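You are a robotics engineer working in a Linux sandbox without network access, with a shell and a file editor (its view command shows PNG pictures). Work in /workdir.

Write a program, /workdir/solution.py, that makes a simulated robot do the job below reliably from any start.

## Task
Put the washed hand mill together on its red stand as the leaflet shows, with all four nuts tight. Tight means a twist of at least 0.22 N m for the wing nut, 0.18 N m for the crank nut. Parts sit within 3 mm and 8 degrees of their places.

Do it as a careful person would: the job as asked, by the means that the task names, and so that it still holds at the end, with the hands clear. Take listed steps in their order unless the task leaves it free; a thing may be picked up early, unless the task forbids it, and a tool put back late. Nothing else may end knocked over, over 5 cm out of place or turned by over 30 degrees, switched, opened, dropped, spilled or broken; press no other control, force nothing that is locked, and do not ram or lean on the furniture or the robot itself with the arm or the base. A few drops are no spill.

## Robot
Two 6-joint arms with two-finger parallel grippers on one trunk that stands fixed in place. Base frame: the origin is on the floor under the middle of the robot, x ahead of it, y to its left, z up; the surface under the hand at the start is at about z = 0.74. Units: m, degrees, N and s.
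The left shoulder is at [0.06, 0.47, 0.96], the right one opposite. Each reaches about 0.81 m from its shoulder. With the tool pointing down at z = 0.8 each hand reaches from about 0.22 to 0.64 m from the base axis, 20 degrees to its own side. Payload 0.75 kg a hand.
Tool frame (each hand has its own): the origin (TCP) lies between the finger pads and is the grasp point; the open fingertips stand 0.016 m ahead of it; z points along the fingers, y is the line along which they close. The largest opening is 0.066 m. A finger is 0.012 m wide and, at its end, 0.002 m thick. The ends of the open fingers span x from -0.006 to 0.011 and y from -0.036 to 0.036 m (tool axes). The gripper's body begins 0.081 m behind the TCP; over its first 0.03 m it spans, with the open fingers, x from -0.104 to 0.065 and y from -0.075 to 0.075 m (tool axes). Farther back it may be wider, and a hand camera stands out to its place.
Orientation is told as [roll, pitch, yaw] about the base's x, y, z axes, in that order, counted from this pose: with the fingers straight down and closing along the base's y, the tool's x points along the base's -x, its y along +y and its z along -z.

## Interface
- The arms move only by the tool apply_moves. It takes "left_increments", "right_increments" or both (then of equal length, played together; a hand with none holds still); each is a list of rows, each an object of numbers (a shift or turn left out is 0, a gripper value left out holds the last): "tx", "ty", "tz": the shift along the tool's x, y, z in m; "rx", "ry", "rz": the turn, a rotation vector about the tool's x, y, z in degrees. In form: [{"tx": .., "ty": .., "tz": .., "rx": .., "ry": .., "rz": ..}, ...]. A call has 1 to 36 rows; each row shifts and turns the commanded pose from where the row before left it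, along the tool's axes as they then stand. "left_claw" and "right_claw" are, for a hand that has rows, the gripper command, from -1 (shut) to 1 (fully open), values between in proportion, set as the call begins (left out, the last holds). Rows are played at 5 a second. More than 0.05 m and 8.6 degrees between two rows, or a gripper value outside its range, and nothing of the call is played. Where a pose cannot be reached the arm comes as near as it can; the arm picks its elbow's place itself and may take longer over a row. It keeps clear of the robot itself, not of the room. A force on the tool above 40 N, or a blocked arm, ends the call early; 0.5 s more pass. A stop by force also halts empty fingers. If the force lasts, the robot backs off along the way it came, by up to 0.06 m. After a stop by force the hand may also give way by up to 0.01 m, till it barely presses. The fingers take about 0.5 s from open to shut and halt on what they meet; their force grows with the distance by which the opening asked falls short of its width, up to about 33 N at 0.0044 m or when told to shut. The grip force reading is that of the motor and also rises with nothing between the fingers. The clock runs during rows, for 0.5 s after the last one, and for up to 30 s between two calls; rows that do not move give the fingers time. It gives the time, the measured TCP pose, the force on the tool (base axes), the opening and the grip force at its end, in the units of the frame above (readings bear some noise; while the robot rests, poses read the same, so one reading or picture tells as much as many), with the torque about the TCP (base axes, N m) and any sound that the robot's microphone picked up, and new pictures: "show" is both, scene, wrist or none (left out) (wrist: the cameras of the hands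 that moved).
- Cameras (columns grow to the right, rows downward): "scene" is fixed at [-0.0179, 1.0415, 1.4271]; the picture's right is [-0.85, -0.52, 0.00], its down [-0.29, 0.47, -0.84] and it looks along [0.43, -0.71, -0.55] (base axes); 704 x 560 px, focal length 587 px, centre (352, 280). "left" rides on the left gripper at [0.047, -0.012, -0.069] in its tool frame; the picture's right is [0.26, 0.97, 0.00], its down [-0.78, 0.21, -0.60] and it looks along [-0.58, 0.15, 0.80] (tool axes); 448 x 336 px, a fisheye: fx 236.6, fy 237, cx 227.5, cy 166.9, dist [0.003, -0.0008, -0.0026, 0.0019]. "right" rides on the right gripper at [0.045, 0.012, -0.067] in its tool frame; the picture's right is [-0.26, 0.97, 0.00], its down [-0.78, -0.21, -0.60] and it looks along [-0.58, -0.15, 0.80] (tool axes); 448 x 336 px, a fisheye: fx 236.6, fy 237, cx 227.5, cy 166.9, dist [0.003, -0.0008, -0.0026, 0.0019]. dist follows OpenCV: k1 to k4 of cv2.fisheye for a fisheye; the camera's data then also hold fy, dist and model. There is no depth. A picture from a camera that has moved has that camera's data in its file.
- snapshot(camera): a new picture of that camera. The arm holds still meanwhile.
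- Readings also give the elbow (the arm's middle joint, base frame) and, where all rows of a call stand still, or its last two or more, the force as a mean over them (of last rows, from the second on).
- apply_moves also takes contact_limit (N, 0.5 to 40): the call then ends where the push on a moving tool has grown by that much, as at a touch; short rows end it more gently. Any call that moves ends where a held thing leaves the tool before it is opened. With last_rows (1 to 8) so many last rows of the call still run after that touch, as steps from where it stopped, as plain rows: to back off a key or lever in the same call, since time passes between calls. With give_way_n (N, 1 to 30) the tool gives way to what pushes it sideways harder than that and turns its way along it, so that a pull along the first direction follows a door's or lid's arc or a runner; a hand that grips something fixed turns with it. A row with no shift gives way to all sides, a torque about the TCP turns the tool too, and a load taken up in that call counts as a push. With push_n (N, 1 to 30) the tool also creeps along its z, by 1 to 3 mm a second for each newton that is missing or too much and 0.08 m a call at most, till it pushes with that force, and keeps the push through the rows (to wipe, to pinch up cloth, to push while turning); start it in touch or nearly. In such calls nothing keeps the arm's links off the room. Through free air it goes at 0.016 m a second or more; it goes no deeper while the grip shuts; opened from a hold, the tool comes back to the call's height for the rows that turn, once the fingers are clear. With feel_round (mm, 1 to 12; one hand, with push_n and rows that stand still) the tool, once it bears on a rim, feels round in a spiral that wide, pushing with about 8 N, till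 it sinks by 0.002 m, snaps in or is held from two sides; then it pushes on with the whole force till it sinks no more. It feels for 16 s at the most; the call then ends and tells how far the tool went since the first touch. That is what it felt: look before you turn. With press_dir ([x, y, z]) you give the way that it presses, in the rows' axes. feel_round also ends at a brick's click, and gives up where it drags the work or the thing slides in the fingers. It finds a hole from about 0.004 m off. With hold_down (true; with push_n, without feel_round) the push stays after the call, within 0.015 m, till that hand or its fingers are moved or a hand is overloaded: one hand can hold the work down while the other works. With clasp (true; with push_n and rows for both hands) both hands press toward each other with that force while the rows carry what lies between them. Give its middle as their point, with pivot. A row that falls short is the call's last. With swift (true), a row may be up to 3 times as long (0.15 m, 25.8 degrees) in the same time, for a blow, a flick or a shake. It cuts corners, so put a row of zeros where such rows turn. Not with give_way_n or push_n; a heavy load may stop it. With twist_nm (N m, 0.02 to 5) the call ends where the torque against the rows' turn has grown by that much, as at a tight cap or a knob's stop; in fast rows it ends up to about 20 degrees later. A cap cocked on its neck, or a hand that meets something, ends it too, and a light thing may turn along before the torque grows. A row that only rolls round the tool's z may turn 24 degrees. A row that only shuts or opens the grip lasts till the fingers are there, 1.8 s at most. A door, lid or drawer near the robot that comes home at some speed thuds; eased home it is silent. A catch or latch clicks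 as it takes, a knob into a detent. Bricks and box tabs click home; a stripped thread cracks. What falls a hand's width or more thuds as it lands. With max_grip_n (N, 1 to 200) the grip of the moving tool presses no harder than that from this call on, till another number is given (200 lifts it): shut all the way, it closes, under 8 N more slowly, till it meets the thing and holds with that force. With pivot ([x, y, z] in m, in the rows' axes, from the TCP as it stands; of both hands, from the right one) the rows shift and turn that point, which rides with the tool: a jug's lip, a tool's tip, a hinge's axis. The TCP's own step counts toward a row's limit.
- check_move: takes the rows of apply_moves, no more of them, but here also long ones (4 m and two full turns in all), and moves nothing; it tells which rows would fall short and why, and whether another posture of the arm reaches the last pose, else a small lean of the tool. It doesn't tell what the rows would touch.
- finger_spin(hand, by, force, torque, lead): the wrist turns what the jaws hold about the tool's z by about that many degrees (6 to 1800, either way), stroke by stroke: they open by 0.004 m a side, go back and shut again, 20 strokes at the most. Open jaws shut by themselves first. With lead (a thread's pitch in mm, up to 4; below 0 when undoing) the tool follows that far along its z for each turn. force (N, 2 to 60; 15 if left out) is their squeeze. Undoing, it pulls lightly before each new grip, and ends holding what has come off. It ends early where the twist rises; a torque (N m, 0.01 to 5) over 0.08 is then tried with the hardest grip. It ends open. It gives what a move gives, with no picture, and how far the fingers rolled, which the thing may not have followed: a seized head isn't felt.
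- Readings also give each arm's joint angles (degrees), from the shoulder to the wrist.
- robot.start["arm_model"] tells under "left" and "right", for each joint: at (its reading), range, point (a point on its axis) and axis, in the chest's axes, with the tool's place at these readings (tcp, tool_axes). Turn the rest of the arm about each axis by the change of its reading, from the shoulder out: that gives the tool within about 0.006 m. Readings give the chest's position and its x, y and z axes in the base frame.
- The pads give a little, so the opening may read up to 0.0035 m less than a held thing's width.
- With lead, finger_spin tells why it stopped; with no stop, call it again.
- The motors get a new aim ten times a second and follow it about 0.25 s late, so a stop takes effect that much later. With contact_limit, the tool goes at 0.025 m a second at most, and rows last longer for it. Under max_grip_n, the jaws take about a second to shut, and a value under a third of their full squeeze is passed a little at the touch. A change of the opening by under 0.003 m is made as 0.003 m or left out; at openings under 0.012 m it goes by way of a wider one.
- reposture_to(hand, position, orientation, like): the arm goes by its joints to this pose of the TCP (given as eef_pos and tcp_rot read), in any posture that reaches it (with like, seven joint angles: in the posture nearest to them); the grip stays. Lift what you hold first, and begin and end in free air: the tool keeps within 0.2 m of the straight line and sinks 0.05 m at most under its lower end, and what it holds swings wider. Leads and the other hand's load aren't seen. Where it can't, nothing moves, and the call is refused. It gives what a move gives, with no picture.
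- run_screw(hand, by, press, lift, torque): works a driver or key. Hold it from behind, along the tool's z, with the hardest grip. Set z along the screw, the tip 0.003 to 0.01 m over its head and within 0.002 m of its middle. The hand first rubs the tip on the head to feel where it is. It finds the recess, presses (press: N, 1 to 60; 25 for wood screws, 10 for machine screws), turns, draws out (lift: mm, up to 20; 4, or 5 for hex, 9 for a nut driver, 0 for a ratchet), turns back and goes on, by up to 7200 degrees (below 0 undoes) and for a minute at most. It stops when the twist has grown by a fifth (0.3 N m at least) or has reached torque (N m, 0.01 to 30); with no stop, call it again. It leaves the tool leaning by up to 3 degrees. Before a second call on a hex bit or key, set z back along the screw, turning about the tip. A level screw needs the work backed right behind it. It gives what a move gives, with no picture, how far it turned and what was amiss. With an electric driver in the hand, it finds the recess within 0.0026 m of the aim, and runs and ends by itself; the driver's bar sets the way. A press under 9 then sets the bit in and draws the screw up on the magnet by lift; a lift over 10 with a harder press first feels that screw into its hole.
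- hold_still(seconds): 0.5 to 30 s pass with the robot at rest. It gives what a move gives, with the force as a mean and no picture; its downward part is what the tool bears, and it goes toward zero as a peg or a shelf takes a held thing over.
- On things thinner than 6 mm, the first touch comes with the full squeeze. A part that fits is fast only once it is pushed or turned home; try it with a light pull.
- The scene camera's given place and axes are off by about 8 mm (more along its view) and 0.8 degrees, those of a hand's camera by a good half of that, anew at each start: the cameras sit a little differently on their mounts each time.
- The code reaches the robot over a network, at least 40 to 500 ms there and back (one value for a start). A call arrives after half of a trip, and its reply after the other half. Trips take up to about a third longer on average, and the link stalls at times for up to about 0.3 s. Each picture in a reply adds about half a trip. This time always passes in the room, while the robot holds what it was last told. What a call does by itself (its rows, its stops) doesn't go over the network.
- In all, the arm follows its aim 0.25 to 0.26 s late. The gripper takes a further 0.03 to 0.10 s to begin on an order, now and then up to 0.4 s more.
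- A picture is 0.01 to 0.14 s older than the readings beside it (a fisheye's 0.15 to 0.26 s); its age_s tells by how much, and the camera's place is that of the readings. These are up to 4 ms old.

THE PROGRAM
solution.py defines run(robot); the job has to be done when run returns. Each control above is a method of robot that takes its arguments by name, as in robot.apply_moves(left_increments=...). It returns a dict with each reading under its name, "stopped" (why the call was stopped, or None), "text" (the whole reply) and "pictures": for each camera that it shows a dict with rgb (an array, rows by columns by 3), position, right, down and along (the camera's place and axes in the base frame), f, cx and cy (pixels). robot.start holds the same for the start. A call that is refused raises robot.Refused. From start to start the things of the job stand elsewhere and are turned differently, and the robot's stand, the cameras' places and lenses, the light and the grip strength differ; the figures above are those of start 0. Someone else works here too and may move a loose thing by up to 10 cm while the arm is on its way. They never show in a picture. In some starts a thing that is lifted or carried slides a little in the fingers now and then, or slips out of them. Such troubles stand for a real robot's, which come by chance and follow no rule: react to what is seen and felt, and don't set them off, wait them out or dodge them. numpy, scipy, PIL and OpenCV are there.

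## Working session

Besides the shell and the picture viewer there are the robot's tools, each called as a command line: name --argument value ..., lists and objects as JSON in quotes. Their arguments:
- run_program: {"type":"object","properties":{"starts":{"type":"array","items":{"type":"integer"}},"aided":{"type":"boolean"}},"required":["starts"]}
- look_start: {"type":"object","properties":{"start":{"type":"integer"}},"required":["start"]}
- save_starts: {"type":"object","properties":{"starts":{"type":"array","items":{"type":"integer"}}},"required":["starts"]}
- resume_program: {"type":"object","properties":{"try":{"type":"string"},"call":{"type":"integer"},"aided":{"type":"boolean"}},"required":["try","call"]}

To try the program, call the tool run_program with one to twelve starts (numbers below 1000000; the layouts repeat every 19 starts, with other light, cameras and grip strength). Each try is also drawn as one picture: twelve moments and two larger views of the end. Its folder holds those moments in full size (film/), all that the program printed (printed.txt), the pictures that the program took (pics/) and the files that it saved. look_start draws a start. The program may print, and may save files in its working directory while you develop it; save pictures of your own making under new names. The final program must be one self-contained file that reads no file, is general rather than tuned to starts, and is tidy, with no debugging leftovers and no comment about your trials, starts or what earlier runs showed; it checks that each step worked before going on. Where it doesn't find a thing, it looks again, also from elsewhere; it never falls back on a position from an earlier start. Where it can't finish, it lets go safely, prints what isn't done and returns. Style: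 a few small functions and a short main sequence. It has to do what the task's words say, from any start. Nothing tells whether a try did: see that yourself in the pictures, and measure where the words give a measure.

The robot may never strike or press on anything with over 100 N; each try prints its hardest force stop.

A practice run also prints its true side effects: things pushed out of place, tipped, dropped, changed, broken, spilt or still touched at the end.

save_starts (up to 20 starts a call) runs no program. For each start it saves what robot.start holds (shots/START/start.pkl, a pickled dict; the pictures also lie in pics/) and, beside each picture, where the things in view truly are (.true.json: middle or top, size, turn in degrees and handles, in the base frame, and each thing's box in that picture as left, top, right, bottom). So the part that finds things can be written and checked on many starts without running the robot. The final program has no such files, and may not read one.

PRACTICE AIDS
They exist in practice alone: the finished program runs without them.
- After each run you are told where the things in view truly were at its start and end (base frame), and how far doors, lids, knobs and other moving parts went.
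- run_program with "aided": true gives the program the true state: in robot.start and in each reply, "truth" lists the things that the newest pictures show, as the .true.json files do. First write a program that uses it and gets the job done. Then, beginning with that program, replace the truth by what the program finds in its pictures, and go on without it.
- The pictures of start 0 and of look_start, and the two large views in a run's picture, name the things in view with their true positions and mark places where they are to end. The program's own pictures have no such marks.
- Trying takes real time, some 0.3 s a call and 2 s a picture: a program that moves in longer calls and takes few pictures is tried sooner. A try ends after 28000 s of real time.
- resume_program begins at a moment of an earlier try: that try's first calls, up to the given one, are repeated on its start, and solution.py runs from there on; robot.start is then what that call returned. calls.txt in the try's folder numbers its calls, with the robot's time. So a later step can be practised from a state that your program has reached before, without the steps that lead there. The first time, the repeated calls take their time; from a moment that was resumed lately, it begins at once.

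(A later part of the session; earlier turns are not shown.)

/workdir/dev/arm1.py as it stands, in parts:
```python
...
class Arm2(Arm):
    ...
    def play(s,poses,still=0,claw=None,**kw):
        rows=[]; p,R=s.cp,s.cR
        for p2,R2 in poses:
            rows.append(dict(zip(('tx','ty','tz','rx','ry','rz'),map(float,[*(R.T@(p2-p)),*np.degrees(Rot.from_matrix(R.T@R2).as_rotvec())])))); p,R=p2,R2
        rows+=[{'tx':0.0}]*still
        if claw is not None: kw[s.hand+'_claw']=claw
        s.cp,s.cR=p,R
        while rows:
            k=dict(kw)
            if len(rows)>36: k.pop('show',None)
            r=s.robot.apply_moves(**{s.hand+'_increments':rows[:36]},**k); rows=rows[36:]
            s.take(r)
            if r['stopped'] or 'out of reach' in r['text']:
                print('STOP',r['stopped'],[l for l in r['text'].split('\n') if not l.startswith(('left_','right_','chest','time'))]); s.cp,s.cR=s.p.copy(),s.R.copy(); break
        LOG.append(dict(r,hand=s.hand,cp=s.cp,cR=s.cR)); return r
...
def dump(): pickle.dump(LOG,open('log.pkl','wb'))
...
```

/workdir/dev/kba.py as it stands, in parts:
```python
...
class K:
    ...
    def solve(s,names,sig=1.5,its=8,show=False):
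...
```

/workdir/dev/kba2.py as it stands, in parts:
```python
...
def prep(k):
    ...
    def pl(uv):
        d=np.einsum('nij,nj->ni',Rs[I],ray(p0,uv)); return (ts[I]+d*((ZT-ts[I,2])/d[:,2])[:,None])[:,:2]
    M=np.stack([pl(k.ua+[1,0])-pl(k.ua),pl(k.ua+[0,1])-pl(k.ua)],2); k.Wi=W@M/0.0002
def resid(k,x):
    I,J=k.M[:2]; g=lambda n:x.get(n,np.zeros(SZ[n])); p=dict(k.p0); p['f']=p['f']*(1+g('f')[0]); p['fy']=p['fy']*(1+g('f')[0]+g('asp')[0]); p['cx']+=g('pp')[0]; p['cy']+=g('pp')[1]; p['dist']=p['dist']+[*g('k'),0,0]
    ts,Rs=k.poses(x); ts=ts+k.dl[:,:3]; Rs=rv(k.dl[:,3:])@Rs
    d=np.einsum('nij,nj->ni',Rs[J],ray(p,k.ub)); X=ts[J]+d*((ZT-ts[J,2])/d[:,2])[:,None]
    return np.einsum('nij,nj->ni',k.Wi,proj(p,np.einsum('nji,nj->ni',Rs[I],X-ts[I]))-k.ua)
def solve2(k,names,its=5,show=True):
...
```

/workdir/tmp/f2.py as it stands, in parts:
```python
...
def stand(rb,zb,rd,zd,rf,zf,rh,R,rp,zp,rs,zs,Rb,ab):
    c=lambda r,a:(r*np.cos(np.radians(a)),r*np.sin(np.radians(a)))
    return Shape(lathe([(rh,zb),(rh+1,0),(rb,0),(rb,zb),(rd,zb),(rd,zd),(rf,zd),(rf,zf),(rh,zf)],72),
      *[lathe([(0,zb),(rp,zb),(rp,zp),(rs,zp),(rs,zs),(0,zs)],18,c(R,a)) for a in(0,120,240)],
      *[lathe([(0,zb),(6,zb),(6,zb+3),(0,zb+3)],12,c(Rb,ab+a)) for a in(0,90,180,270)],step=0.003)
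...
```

View /workdir/tmp/a.png

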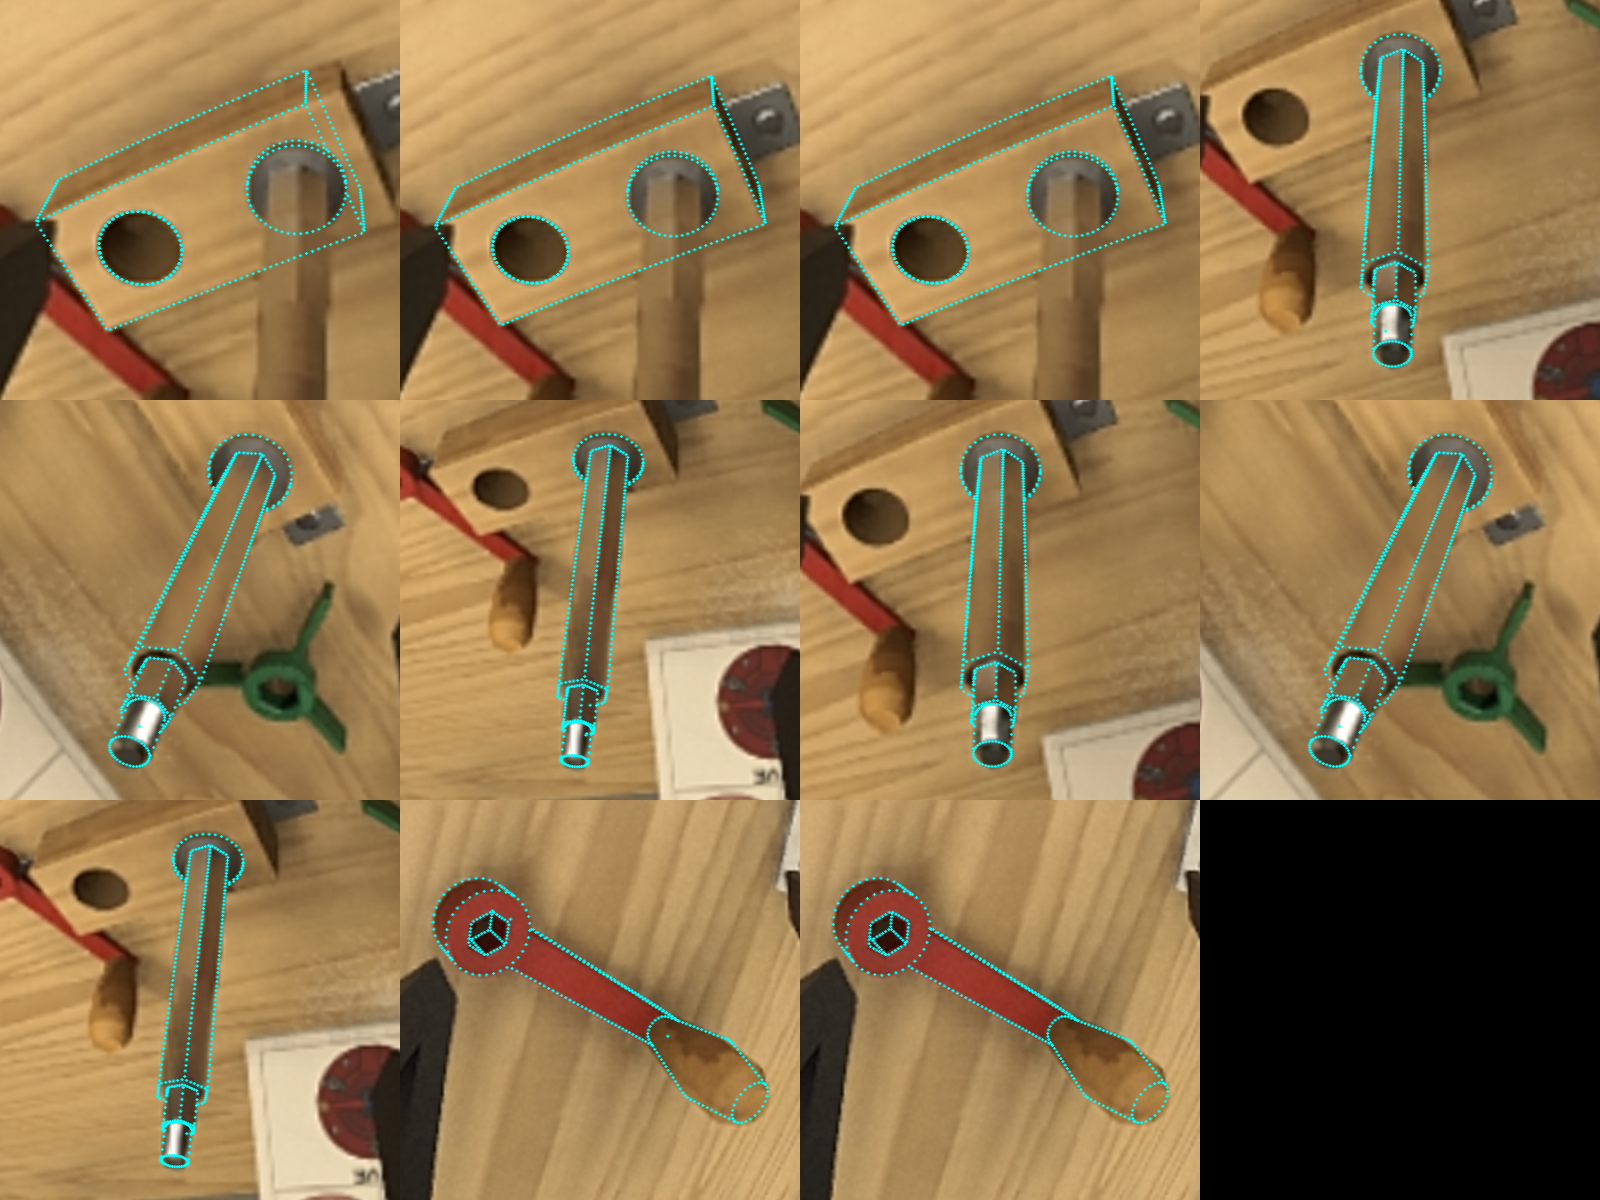

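```bash
cd /workdir
python3 - <<'E'
import pickle,numpy as np
for n in range(19):
    s=pickle.load(open(f'shots/{n}/start.pkl','rb'))
    print(n,s['chest position'],s['left_eef_pos'],s['right_eef_pos'],s['left_joint angles'],s['right_joint angles'])
print(s['arm_model']['left']); print({k:v for k,v in s['pictures']['left'].items() if k!='rgb'}); print(s.keys())
E
```

```text
0 [0.0002, 0.0001, 0.96] [0.3261, 0.261, 1.0944] [0.3377, -0.101, 1.0344] [38.1, -3.2, 0.0, 87.2, 0.2, 96.8, 37.9] [53.1, 21.6, 0.0, 65.1, 0.0, 94.3, 52.7]
1 [-0.0001, 0.0, 0.96] [0.3853, 0.3103, 1.0582] [0.3499, -0.0349, 0.9991] [26.1, 1.2, 0.0, 88.9, 0.1, 90.8, 26.0] [56.3, 37.1, 0.0, 46.1, 0.1, 97.9, 56.0]
2 [0.0001, -0.0002, 0.9601] [0.4471, 0.3132, 1.0268] [0.3512, -0.0316, 0.9991] [22.1, 12.2, 0.0, 80.5, -0.1, 88.4, 22.0] [56.4, 38.2, 0.0, 44.2, 0.0, 98.7, 56.1]
3 [0.0, -0.0001, 0.9599] [0.3668, 0.2861, 1.0763] [0.3512, -0.0299, 0.9992] [30.9, 0.4, 0.0, 86.5, 0.1, 94.1, 30.7] [56.5, 38.7, 0.0, 43.2, 0.0, 99.1, 56.2]
4 [0.0001, -0.0, 0.96] [0.2811, 0.0648, 1.0621] [0.3012, -0.1853, 1.1235] [61.4, 22.2, 0.0, 58.8, 0.0, 100.0, 61.1] [49.8, 4.7, 0.0, 72.0, -0.1, 104.1, 49.6]
5 [0.0001, -0.0001, 0.96] [0.4173, 0.2583, 1.0314] [0.3396, -0.0938, 0.9996] [30.6, 11.7, 0.0, 80.3, 0.2, 89.0, 30.4] [53.4, 23.1, 0.0, 69.4, 0.0, 88.5, 53.1]
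6 [-0.0, 0.0001, 0.9601] [0.4229, 0.2515, 1.0005] [0.2781, -0.0757, 1.0749] [31.1, 13.8, 0.0, 83.3, -0.1, 83.9, 30.9] [61.1, 20.0, 0.0, 59.8, 0.0, 101.2, 60.7]
7 [-0.0001, 0.0, 0.9599] [0.4089, 0.3539, 1.0661] [0.2864, -0.0332, 1.0493] [18.4, 2.2, 0.0, 86.2, 0.1, 92.6, 18.3] [62.6, 30.1, 0.0, 48.5, 0.1, 102.5, 62.3]
8 [-0.0, 0.0, 0.96] [0.3722, 0.1883, 1.0003] [0.3202, -0.1477, 1.0516] [42.1, 13.2, 0.0, 84.1, 0.0, 83.7, 41.9] [51.0, 11.3, 0.0, 77.0, 0.1, 92.5, 50.8]
9 [-0.0, 0.0002, 0.9599] [0.3504, 0.0323, 0.9986] [0.418, -0.398, 1.0765] [56.5, 38.1, 0.0, 44.5, 0.0, 98.6, 56.1] [11.4, 1.7, 0.0, 84.8, -0.1, 94.4, 11.3]
10 [-0.0, -0.0, 0.9601] [0.3231, 0.1424, 1.0391] [0.3575, -0.2145, 1.0482] [51.2, 12.5, 0.0, 77.7, 0.0, 90.7, 51.0] [40.6, 7.0, 0.0, 83.4, 0.1, 90.5, 40.4]
11 [0.0002, 0.0, 0.9599] [0.4039, 0.2752, 1.0484] [0.2846, -0.0429, 1.0652] [29.5, 7.6, 0.0, 82.7, 0.1, 90.7, 29.4] [62.2, 28.1, 0.0, 48.7, 0.1, 104.2, 61.8]
12 [0.0001, 0.0, 0.9599] [0.3406, 0.2417, 1.0217] [0.2832, -0.0521, 1.0755] [39.2, 1.6, 0.0, 95.4, -0.1, 84.0, 39.0] [61.9, 26.3, 0.0, 49.7, 0.1, 105.1, 61.5]
13 [0.0, -0.0001, 0.9599] [0.2822, 0.0621, 1.0756] [0.4254, -0.3161, 1.0452] [61.4, 23.7, 0.0, 53.9, 0.0, 103.4, 61.2] [22.8, 7.7, 0.0, 83.1, 0.0, 90.0, 22.7]
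14 [-0.0001, 0.0, 0.96] [0.333, 0.1167, 1.0005] [0.3971, -0.258, 1.0318] [52.3, 18.4, 0.0, 76.6, 0.0, 86.0, 52.1] [32.2, 8.3, 0.0, 84.9, 0.0, 87.8, 31.9]
15 [0.0001, 0.0002, 0.9602] [0.2798, 0.0697, 1.0609] [0.349, -0.2297, 1.0643] [61.2, 21.0, 0.0, 61.0, 0.0, 99.1, 61.0] [39.8, 3.8, 0.0, 84.6, -0.1, 92.6, 39.6]
16 [-0.0, 0.0, 0.9602] [0.3253, 0.1376, 1.0008] [0.264, -0.1161, 1.0688] [51.4, 14.1, 0.0, 82.8, 0.0, 84.0, 51.2] [60.0, 10.4, 0.0, 74.9, 0.0, 95.6, 59.7]
17 [0.0002, 0.0, 0.9598] [0.315, 0.1589, 1.0311] [0.2752, -0.0866, 1.0716] [50.6, 9.0, 0.0, 84.1, 0.2, 87.7, 50.4] [60.7, 17.2, 0.0, 64.7, 0.0, 99.0, 60.4]
18 [0.0001, 0.0001, 0.9601] [0.2574, 0.1304, 1.1045] [0.3429, -0.0816, 1.0342] [59.8, 8.2, 0.0, 71.0, 0.2, 101.8, 59.6] [53.9, 26.1, 0.0, 58.0, 0.1, 96.9, 53.6]
{'at': [59.77, 8.23, 0.0, 71.04, 0.15, 101.78, 59.57], 'range': [[-175.0, 175.0], [-104.0, 70.0], [0.0, 0.0], [2.0, 178.0], [-175.0, 175.0], [-105.0, 126.0], [-175.0, 175.0]], 'point': [[0.06, 0.47, -0.048], [0.06, 0.47, 0.0], [0.06, 0.47, 0.0], [0.1113, 0.382, 0.2884], [0.2103, 0.2122, 0.3256], [0.2597, 0.1273, 0.3442], [0.2585, 0.1288, 0.2395]], 'axis': [[0.0, 0.0, -1.0], [0.864, 0.5035, 0.0], [0.0, 0.0, 0.0], [0.864, 0.5035, 0.0], [-0.4947, 0.8489, -0.1861], [0.8642, 0.5031, -0.0026], [0.0115, -0.0146, 0.9998]], 'slides': [False, False, False, False, False, False, False], 'tcp': [0.2575, 0.1302, 0.1445], 'tool_axes': [[-0.9999, 0.003, 0.0107], [0.0032, 0.9999, 0.0146], [-0.0107, 0.0146, -0.9998]]}
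{'position': array([0.21  , 0.1159, 1.1757]), 'right': array([-0.2527,  0.9673,  0.0184]), 'down': array([0.7825, 0.1931, 0.592 ]), 'along': array([ 0.5691,  0.164 , -0.8058]), 'f': 236.6, 'cx': 227.5, 'cy': 166.9, 'fy': 237.0, 'dist': array([ 0.003 , -0.0008, -0.0026,  0.0019]), 'model': 'fisheye', 'age_s': 0.233}
dict_keys(['stopped', 'text', 'time', 'left_eef_pos', 'left_tcp_rot', 'left_force', 'left_moment', 'left_finger_gap', 'left_grip_force', 'left_joint angles', 'left_elbow', 'right_eef_pos', 'right_tcp_rot', 'right_force', 'right_moment', 'right_finger_gap', 'right_grip_force', 'right_joint angles', 'right_elbow', 'chest position', 'chest axes', 'pictures', 'arm_model'])
```

```bash
mkdir -p /workdir/src; cd /workdir/src; cat > a_geometry.py <<'E'
"""Assembles the hand mill on its stand.

The arms first calibrate themselves on the grain of the table. Every part is then found and measured by
fitting the edges of its model to the hand cameras' pictures: on the table, in the fingers and in its place.
Poses are 4 x 4 matrices in the base frame, in metres; the models are drawn in millimetres.
"""
import itertools

import cv2
import numpy as np
from numpy.linalg import inv, norm
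from scipy.spatial.transform import Rotation

TABLE = 0.74
MM = 0.001
DEG = np.pi / 180
UP = np.array([0.0, 0.0, 1.0])


class Trouble(Exception):
    """A step did not work as planned."""


# ---------------------------------------------------------------- poses

def shift(x=0.0, y=0.0, z=0.0):
    pose = np.eye(4)
    pose[:3, 3] = x, y, z
    return pose


def turn(angle, axis=2):
    """A turn about the x, y or z axis, or one for each of many angles."""
    i, j = (axis + 1) % 3, (axis + 2) % 3
    pose = np.zeros(np.shape(angle) + (4, 4))
    pose[..., axis, axis] = pose[..., 3, 3] = 1
    pose[..., i, i] = pose[..., j, j] = np.cos(angle)
    pose[..., j, i] = np.sin(angle)
    pose[..., i, j] = -pose[..., j, i]
    return pose


def motion(step):
    """The pose of a shift and a rotation vector."""
    pose = shift(*step[:3])
    pose[:3, :3] = cv2.Rodrigues(np.array(step[3:], float))[0]
    return pose


def between(start, end):
    """The shift and rotation vector from one pose to another, in the axes of the first."""
    step = inv(start) @ end
    return np.r_[step[:3, 3], Rotation.from_matrix(step[:3, :3]).as_rotvec()]


def carry(pose, points):
    return np.asarray(points) @ pose[:3, :3].T + pose[:3, 3]


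def heading(pose):
    return np.arctan2(pose[1, 0], pose[0, 0])


def lean(pose):
    return np.arccos(np.clip(pose[2, 2], -1, 1))


def wrap(angle, period=2 * np.pi):
    return (angle + period / 2) % period - period / 2


def distance(a, b):
    return norm(a[:3, 3] - b[:3, 3])


def unit(vectors):
    return vectors / (norm(vectors, axis=-1, keepdims=True) + 1e-15)
E
cat > b_arm.py <<'E'


# ---------------------------------------------------------------- arms

ELBOW, FOREARM, HAND = (0.05955, 0.0, 0.3), 0.3, 0.1997
LIMITS = np.radians([(-100, -60, 21, -110, 14, -170), (100, 66, 165, 110, 121, 170)])
SLACK = np.radians([0.1, 0.7, 0.45, 0.25, 0.3, 0.2])
SAG = np.radians([0.0, 0.45, 0.35, 0.0, -0.6, 0.0])
ERROR_SPREAD = np.r_[[1.5 * DEG] * 6, [8 * MM] * 3, [0.5 * DEG] * 3, [2 * MM] * 3, [0.3 * DEG] * 2]
OPENING = 66 * MM


def chain(q):
    """The tool's pose in the shoulder's frame, for one set of joint angles or for many."""
    a = np.moveaxis(q, -1, 0)
    return (turn(a[0]) @ turn(a[1], 1) @ shift(*ELBOW) @ turn(a[2], 1) @ shift(z=FOREARM)
            @ turn(a[3]) @ turn(a[4], 1) @ turn(a[5]) @ shift(z=HAND))


def unchain(pose):
    """The joint angles for tool poses in the shoulder's frame; not numbers where a pose is too far."""
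    x, y, z = np.moveaxis(pose[..., :3, 3] - HAND * pose[..., :3, 2], -1, 0)
    upper, crook, pan = norm(ELBOW), np.arctan2(ELBOW[0], ELBOW[2]), np.arctan2(y, x)
    with np.errstate(invalid='ignore'):
        bend = np.arccos((x * x + y * y + z * z - upper ** 2 - FOREARM ** 2) / (2 * upper * FOREARM))
    pitch = np.arctan2(np.hypot(x, y), z) - np.arctan2(FOREARM * np.sin(bend), upper + FOREARM * np.cos(bend))
    wrist = turn(-pitch - bend, 1) @ turn(-pan) @ pose
    return np.stack([pan, pitch - crook, bend + crook, np.arctan2(wrist[..., 1, 2], wrist[..., 0, 2]),
                     np.arccos(np.clip(wrist[..., 2, 2], -1, 1)),
                     np.arctan2(wrist[..., 2, 1], -wrist[..., 2, 0])], -1)


def reachable(q):
    return np.all((q > LIMITS[0]) & (q < LIMITS[1]), axis=-1)


def picture_pose(picture):
    pose = shift(*picture['position'])
    pose[:3, :3] = Rotation.from_matrix(np.c_[picture['right'], picture['down'], picture['along']]).as_matrix()
    return pose


class Arm:
    """One arm. `error` holds what calibration finds: joint offsets, the camera's mount, the shoulder's place.
    `lead` holds how far each joint's order must run ahead of it, downward and upward, to overcome friction."""

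    def __init__(self, robot, side):
        self.robot, self.side = robot, side
        self.outward = 1 if side == 'left' else -1
        self.shoulder = shift(0.06, 0.47 * self.outward, 0.96)
        self.error = np.zeros(len(ERROR_SPREAD))
        self.lead = np.array([-SAG - SLACK, -SAG + SLACK])
        self.read(robot.start)
        self.order = self.q - SAG
        self.mount = inv(self.shoulder @ chain(self.q)) @ picture_pose(robot.start['pictures'][side])

    def read(self, reply):
        pose = shift(*reply[self.side + '_eef_pos'])
        pose[:3, :3] = Rotation.from_euler('xyz', reply[self.side + '_tcp_rot'], degrees=True).as_matrix()
        angles = np.delete(np.radians(reply[self.side + '_joint angles']), 2)
        angles[[0, 3, 5]] *= -self.outward
        self.q = self.blend(angles, pose @ turn(np.pi, 1))
        self.gap = reply[self.side + '_finger_gap']
        self.reply = reply

    def blend(self, q, pose):
        """The joint angles that agree best with both the angles and the tool pose as read."""
        here, weight = chain(q), np.array([3, 3, 3, 1, 1, 1])
        slope = np.array([between(here, there) for there in chain(q + 1e-5 * np.eye(6))]) * weight / 1e-5
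        miss = between(self.shoulder @ here, pose) * weight
        return q + np.linalg.solve(slope @ slope.T + np.eye(6), slope @ miss)

    def base(self, error):
        return self.shoulder @ motion(np.r_[error[12:], 0])

    def tool(self, q=None):
        """Where the tool truly is."""
        return self.base(self.error) @ chain((self.q if q is None else q) + self.error[:6])

    def camera(self, q, error):
        return self.base(error) @ chain(q + error[:6]) @ self.mount @ motion(error[6:12])

    def joints(self, pose):
        return unchain(inv(self.base(self.error)) @ pose) - self.error[:6]

    def bearing(self, point):
        return np.arctan2(point[1] - self.shoulder[1, 3], point[0] - self.shoulder[0, 3])

    def call(self, orders, rest=0, claw=None, **options):
        """Plays joint orders as rows, then some rows at rest."""
        poses = chain(np.array([self.order, *orders]))
        steps = [between(a, b) / np.repeat([1, DEG], 3) for a, b in zip(poses, poses[1:])] + [np.zeros(6)] * rest
        rows = [dict(zip(('tx', 'ty', 'tz', 'rx', 'ry', 'rz'), step.tolist())) for step in steps]
        if claw is not None:
            options[self.side + '_claw'] = float(claw)
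        self.order = orders[-1] if len(orders) else self.order
        for first in range(0, len(rows), 36):
            wanted = {k: v for k, v in options.items() if k != 'show' or first + 36 >= len(rows)}
            self.read(self.robot.apply_moves(**{self.side + '_increments': rows[first:first + 36]}, **wanted))
            if self.reply['stopped'] or 'out of reach' in self.reply['text']:
                self.order = self.q.copy()
                raise Trouble(f"the {self.side} arm was stopped ({self.reply['stopped'] or 'out of reach'})")

    def follow(self, path, pace=40 * MM, rest=1, free=True, **options):
        """Goes through joint postures, with at most `pace` a row. In free air it learns the leads."""
        orders, last, order, side = [], self.q, self.order, np.zeros(6)
        for q in path:
            side = np.where(abs(q - last) > 0.03 * DEG, np.sign(q - last), side)
            aim = q + self.lead.mean(0) + side * (self.lead[1] - self.lead[0]) / 2
            probe = chain(np.linspace(order, aim, 9))
            steps = np.array([between(a, b) for a, b in zip(probe, probe[1:])]) * 8
            rows = max(norm(steps[:, :3], axis=1).max() / pace, norm(steps[:, 3:], axis=1).max() / (8 * DEG))
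            orders += list(np.linspace(order, aim, int(rows) + 2)[1:])
            last, order = q, aim
        far = abs(last - self.q).max() > 8 * DEG
        self.call(orders, rest, **options)
        if free:
            miss = (last - self.q) * abs(side)
            self.lead += np.array([far | (side < 0), far | (side > 0)]) * miss * (1.0 if far else 0.7)
            slack = np.clip((self.lead[1] - self.lead[0]) / 2, 0.3 * SLACK, 2.5 * SLACK)
            self.lead = self.lead.mean(0) + np.array([-slack, slack])

    def look(self):
        self.call([], 1, show='wrist')
        return View(self)
E
cat > c_view.py <<'E'


# ---------------------------------------------------------------- pictures and calibration

class View:
    """The newest picture of an arm's fisheye camera."""

    def __init__(self, arm):
        picture = arm.reply['pictures'][arm.side]
        self.arm, self.gap, self.rgb = arm, arm.gap, np.ascontiguousarray(picture['rgb'][..., :3], np.uint8)
        self.focal = np.array([picture['f'], picture['fy']])
        self.centre = np.array([picture['cx'], picture['cy']])
        self.bend = np.r_[np.array(picture['dist'])[::-1], 1]
        self.q = arm.blend(arm.q, picture_pose(picture) @ inv(arm.mount))
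        self.pose = arm.camera(self.q, arm.error)

    @property
    def eye(self):
        return self.pose[:3, 3]

    def project(self, points):
        local = (points - self.eye) @ self.pose[:3, :3]
        aside = np.hypot(local[..., 0], local[..., 1]) + 1e-12
        angle = np.minimum(np.arctan2(aside, local[..., 2]), 1.4)
        scale = angle * np.polyval(self.bend, angle * angle) / aside
        return self.centre + self.focal * local[..., :2] * scale[..., None]

    def sample(self, image, pixels, outside=0):
        """The image's values at these pixels."""
        spots = pixels.reshape(-1, pixels.shape[-2], 2).astype(np.float32)
        values = cv2.remap(image, spots, None, cv2.INTER_LINEAR, borderValue=[outside] * 4)
        return values.reshape(pixels.shape[:-1] + image.shape[2:])


def chroma(rgb):
    """Logarithms of red over green, of green over blue and of the brightness."""
    level = np.log(cv2.GaussianBlur(rgb.astype(np.float32), (0, 0), 0.8) + 6)
    return np.dstack([level[..., 0] - level[..., 1], level[..., 1] - level[..., 2], level.mean(2)])


def wood_colour(views):
    colours = np.vstack([chroma(view.rgb)[:170:4, ::4].reshape(-1, 3) for view in views])
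    return np.median(colours[(colours[:, 2] > 4) & (colours[:, 1] > 0.1)], axis=0)


def grain_map(view, wood):
    """The table's grain as seen from above in 1 mm cells: the map, where it is valid, and its first cell."""
    colour = chroma(view.rgb) - wood
    bare = (abs(colour[..., 0]) < 0.12) & (abs(colour[..., 1]) < 0.2) & (colour[..., 2] > -0.9)
    bare = cv2.erode(bare.astype(np.uint8), np.ones((5, 5), np.uint8)).astype(np.float32)
    first = np.round(view.eye[:2] / MM).astype(int) - 300
    points = np.dstack([*((np.mgrid[:600, :600] + first[:, None, None]) * MM), np.full((600, 600), TABLE)])
    pixels = view.project(points)
    valid = view.sample(bare, pixels) > 0.99
    valid &= norm(points - view.eye, axis=2) ** 2 / (view.eye[2] - TABLE) < 2.8 * MM * view.focal[0]
    weight = valid.astype(np.float32)
    grey = view.sample(np.log(view.rgb[..., 1:].mean(2, dtype=np.float32) + 8), pixels) * weight
    fine, broad = [cv2.GaussianBlur(grey, (0, 0), s) / (cv2.GaussianBlur(weight, (0, 0), s) + 1e-4) for s in (1, 6)]
    return ((fine - broad) * weight).astype(np.float16), cv2.blur(weight, (41, 41)) > 0.88, first


def match_grain(one, other, radius, half=20):
    """Patches of grain found in both maps: their two places and how sharply they are fixed."""
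    cells = np.argwhere(one[1][::24, ::24]) * 24
    theirs = cells + one[2] - other[2]
    inside = (np.minimum(cells - half, theirs - half - radius).min(1) >= 0)
    inside &= np.maximum(cells + half, theirs + half + radius).max(1) < 600
    for (i, j), (k, m) in zip(cells[inside], theirs[inside]):
        if not other[1][k, m]:
            continue
        patch = one[0][i - half:i + half + 1, j - half:j + half + 1]
        area = other[0][k - half - radius:k + half + radius + 1, m - half - radius:m + half + radius + 1]
        score = cv2.matchTemplate(area.astype(np.float32), patch.astype(np.float32), cv2.TM_CCOEFF_NORMED)
        y, x = np.unravel_index(score.argmax(), score.shape)
        if score[y, x] < 0.7 or min(y, x) < 1 or max(y, x) >= 2 * radius:
            continue
        s = score[y - 1:y + 2, x - 1:x + 2]
        skew = (s[0, 2] + s[2, 0] - s[0, 0] - s[2, 2]) / 4
        curve = np.array([[2 * s[1, 1] - s[0, 1] - s[2, 1], skew], [skew, 2 * s[1, 1] - s[1, 0] - s[1, 2]]])
        sharp, axes = np.linalg.eigh(curve)
        if sharp[0] > 1e-4:
            fine = np.clip(np.linalg.solve(curve, [s[2, 1] - s[0, 1], s[1, 2] - s[1, 0]]) / 2, -1, 1)
            there = other[2] + (k + y - radius, m + x - radius) + fine
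            yield (one[2] + (i, j)) * MM, there * MM, (axes * np.sqrt(sharp / 0.1)).T


def grain_ties(views, radius):
    """For pairs of overlapping views: the rays of the second to shared patches, and matrices that turn the
    first one's lines of sight to these patches into misses, in units of their accuracy."""
    woods = {arm: wood_colour([v for v in views if v.arm is arm]) for arm in {v.arm for v in views}}
    maps = [grain_map(view, woods[view.arm]) for view in views]
    areas = [set(map(tuple, (np.argwhere(m[1][::20, ::20]) * 20 + m[2]) // 20)) for m in maps]
    ties = []
    for i, view in enumerate(views):
        partners = sorted(set(range(len(views))) - {i}, key=lambda j: -len(areas[i] & areas[j]))
        for j in partners[:4] + [j for j in partners[4:] if views[j].arm is not view.arm][:2]:
            found = list(match_grain(maps[i], maps[j], radius))
            if found:
                mine, theirs, sharp = map(np.array, zip(*found))
                mine, theirs = [np.c_[p, np.full(len(p), TABLE)] - v.eye for p, v in ((mine, view), (theirs, views[j]))]
                flatten = np.dstack([np.tile(np.eye(2), (len(mine), 1, 1)), -mine[:, :2] / mine[:, 2:]])
                gauge = sharp @ flatten @ view.pose[:3, :3] * norm(mine, axis=1)[:, None, None] / (0.3 * MM)
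                ties.append((np.full(len(mine), i), np.full(len(mine), j), theirs @ views[j].pose[:3, :3], gauge))
    if not ties:
        raise Trouble("the table's grain cannot be made out")
    return [np.concatenate(column) for column in zip(*ties)]


def calibrate(arms, views, radii=(45, 30, 10, 5)):
    """Finds the arms' errors that make the table's grain agree between all views."""
    def misses(errors):
        errors = dict(zip(arms, errors.reshape(len(arms), -1)))
        poses = np.array([view.arm.camera(view.q, errors[view.arm]) for view in views])
        a, b = poses[first], poses[second]
        sight = np.einsum('nij,nj->ni', b[:, :3, :3], rays)
        points = b[:, :3, 3] + sight * (TABLE - b[:, 2:3, 3]) / sight[:, 2:]
        return np.einsum('nij,nj->ni', gauge, unit(np.einsum('nji,nj->ni', a[:, :3, :3], points - a[:, :3, 3])))

    errors = np.concatenate([arm.error for arm in arms])
    prior = np.tile(ERROR_SPREAD, len(arms)) ** -2
    for radius in radii:
        first, second, rays, gauge = grain_ties(views, radius)
        miss = misses(errors)
        slope = np.array([(misses(errors + step) - miss).ravel() for step in 1e-6 * np.eye(len(errors))]) / 1e-6
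        for scale in np.geomspace(2 * radius, 1.2, 20):
            size = (miss ** 2).sum(1) / scale ** 2
            weighted = slope * np.repeat(1 / (1 + size) / (1 + size / 9), 2) / max(1, scale / 3) ** 2
            errors = errors - np.linalg.solve(weighted @ slope.T + np.diag(prior), weighted @ miss.ravel() + prior * errors)
            miss = misses(errors)
        for arm, error in zip(arms, errors.reshape(len(arms), -1)):
            arm.error = error
        for view in views:
            view.pose = view.arm.camera(view.q, view.arm.error)
    return np.median(norm(miss, axis=1))
E
cat > ../dev/rec.py <<'E'
# development helpers: loads the modules, logs replies, watchdog
import glob,pickle,signal,time,sys,os
def load_src(g,upto='z'):
    for f in sorted(glob.glob('/workdir/src/*.py')):
        if os.path.basename(f)[0]<=upto: exec(compile(open(f).read(),f,'exec'),g)
def watchdog(sec):
    def _dog(*a): raise RuntimeError('watchdog')
    signal.signal(signal.SIGALRM,_dog); signal.alarm(sec)
class Rec:
    def __init__(s,robot,name='log.pkl'):
        s.robot=robot; s.start=robot.start; s.Refused=robot.Refused; s.f=open(name,'wb'); s.n=0; s.note(('start',{},robot.start)); s.truth=robot.start.get('truth')
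    def note(s,x): pickle.dump(x,s.f); s.f.flush()
    def __getattr__(s,n):
        def f(**k):
            r=getattr(s.robot,n)(**k); s.n+=1; s.note((n,k,dict(r))); s.last=r
            return r
        return f
def readlog(path):
    f=open(path,'rb'); out=[]
    try:
        while True: out.append(pickle.load(f))
    except EOFError: return out
E
cat > ../solution.py <<'E'
exec(open('/workdir/dev/rec.py').read()); load_src(globals())
np.set_printoptions(precision=2,suppress=True,linewidth=200)
def posture(arm,az,r,z,out,side,roll):
    pose=turn(az*DEG*arm.outward)@shift(r,0,z-0.96)@turn(side*DEG*arm.outward,0)@turn(np.pi-out*DEG,1)@turn(roll*DEG*arm.outward)
    return unchain(pose)
def run(robot):
    watchdog(1500); robot=Rec(robot)
    left,right=Arm(robot,'left'),Arm(robot,'right')
    for arm in (left,right): arm.follow([posture(arm,30,0.3,1.05,0,0,0)],claw=1)
    for arm in (right,left):
        az=(35,12,-11,-34,-57) if arm is left else (8,-10,-27,-44,-61)
        plan=[(a,0.33,0.97,-12,0,0) for a in az]+[(a,0.53,0.98,12,0,155) for a in az[::-1]]
        plan+=[(a-12,0.42,0.98,8,15,80) for a in az[:3]]+[(az[3],0.5,0.98,20,10,60),(az[4]+8,0.5,0.98,20,-10,-60)]+[(a+8,0.38,1.02,0,-18,-90) for a in az[3:0:-1]]
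        for p in plan:
            q=posture(arm,*p); assert reachable(q),(p,q/DEG)
            arm.follow([q],rest=3,show='wrist'); robot.note(('view',arm.side,p))
        arm.follow([posture(arm,30,0.3,1.05,0,0,0)])
    rng=np.random.default_rng(1)
    for k in range(3):
        q=posture(left,-30,(0.4,0.5,0.57)[k],0.98,0,0,40*k); goal=left.tool(q); left.follow([q])
        for j in range(4):
            out=[]
            for i in range(4):
                left.follow([left.joints(goal)]); out.append((left.tool()[:3,3]-goal[:3,3])/MM)
            goal=shift(z=-8*MM)@goal; left.follow([left.joints(goal)]); out.append((left.tool()[:3,3]-goal[:3,3])/MM)
            print(k,*np.round(out,1),file=open('fine.txt','a')); goal=shift(*rng.normal(0,1.5*MM,2),8*MM)@goal
        print(left.lead/DEG,file=open('fine.txt','a'))
E
cd ..; cat > dev/mock.py <<'E'
import sys,pickle,os,json,numpy as np
exec(open('/workdir/dev/rec.py').read()); G={}; load_src(G,'b')
from scipy.spatial.transform import Rotation as Rot
class Mock:
    Refused=ValueError
    def __init__(s,n):
        s.start=pickle.load(open(f'/workdir/shots/{n}/start.pkl','rb')); s.start['truth']=json.load(open(f'/workdir/shots/{n}/pics/000_scene.true.json'))['things']
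        s.A={h:G['Arm'](s,h) for h in('left','right')}; s.P={h:G['chain'](a.q) for h,a in s.A.items()}; s.n=0; s.pics=0; s.rows=0
    def apply_moves(s,**k):
        s.n+=1; r=dict(s.start); s.pics+= 'show' in k
        for h in s.P:
            for w in k.get(h+'_increments',[]):
                v=np.array([w.get(a,0) for a in('tx','ty','tz','rx','ry','rz')]); assert np.linalg.norm(v[:3])<=0.05 and np.linalg.norm(v[3:])<=8.6,v
                s.P[h]=s.P[h]@G['motion'](np.r_[v[:3],np.radians(v[3:])]); s.rows+=1
            T=s.A[h].shoulder@s.P[h]; r[h+'_eef_pos']=T[:3,3]; r[h+'_tcp_rot']=Rot.from_matrix((T@G['turn'](np.pi,1))[:3,:3]).as_euler('xyz',degrees=True)
            q=np.degrees(G['unchain'](s.P[h])); q[[0,3,5]]*=-s.A[h].outward; r[h+'_joint angles']=np.insert(q,2,0)
        return r
    def __getattr__(s,n): return lambda **k: s.apply_moves()
os.chdir('/workdir/tmp'); g={}; exec(open('/workdir/solution.py').read(),g); m=Mock(int(sys.argv[1])); g['run'](m); print('calls',m.n,'pics',m.pics,'rows',m.rows)
E
rm -f tmp/fine.txt; python3 dev/mock.py 3; tail -4 tmp/fine.txt
```

```text
1 [0.3 0.3 3.3] [-0.1  0.1 -2.9] [0.1 0.  3.2] [ 0.1  0.4 -3. ] [-0.1  0.2  1.7]
1 [ 0.2 -0.   2.5] [ 0.   0.2 -3.4] [0.3 0.3 2.8] [-0.   0.2 -3.2] [0.1 0.4 1.6]
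[[-0.01 -0.75 -0.2  -0.    0.35 -0.04]
 [ 0.05 -0.33  0.07  0.15  0.53  0.08]]
numpy/linalg/_linalg.py:2431: RuntimeWarning: invalid value encountered in det
  r = _umath_linalg.det(a, signature=signature)
Traceback (most recent call last):
  File "/workdir/dev/mock.py", line 19, in <module>
    os.chdir('/workdir/tmp'); g={}; exec(open('/workdir/solution.py').read(),g); m=Mock(int(sys.argv[1])); g['run'](m); print('calls',m.n,'pics',m.pics,'rows',m.rows)
                                                                                                           ~~~~~~~~^^^
  File "<string>", line 20, in run
  File "/workdir/src/b_arm.py", line 111, in follow
    steps = np.array([between(a, b) for a, b in zip(probe, probe[1:])]) * 8
                      ~~~~~~~^^^^^^
  File "/workdir/src/a_geometry.py", line 53, in between
    return np.r_[step[:3, 3], Rotation.from_matrix(step[:3, :3]).as_rotvec()]
                              ~~~~~~~~~~~~~~~~~~~~^^^^^^^^^^^^^^
  File "scipy/spatial/transform/_rotation.pyx", line 1159, in scipy.spatial.transform._rotation.Rotation.from_matrix
numpy.linalg.LinAlgError: SVD did not converge
```

```bash
cd /workdir; sed -i 's/(0.4,0.5,0.57)/(0.4,0.5,0.555)/' solution.py; python3 dev/mock.py 3
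```

```text
calls 103 pics 36 rows 528
```

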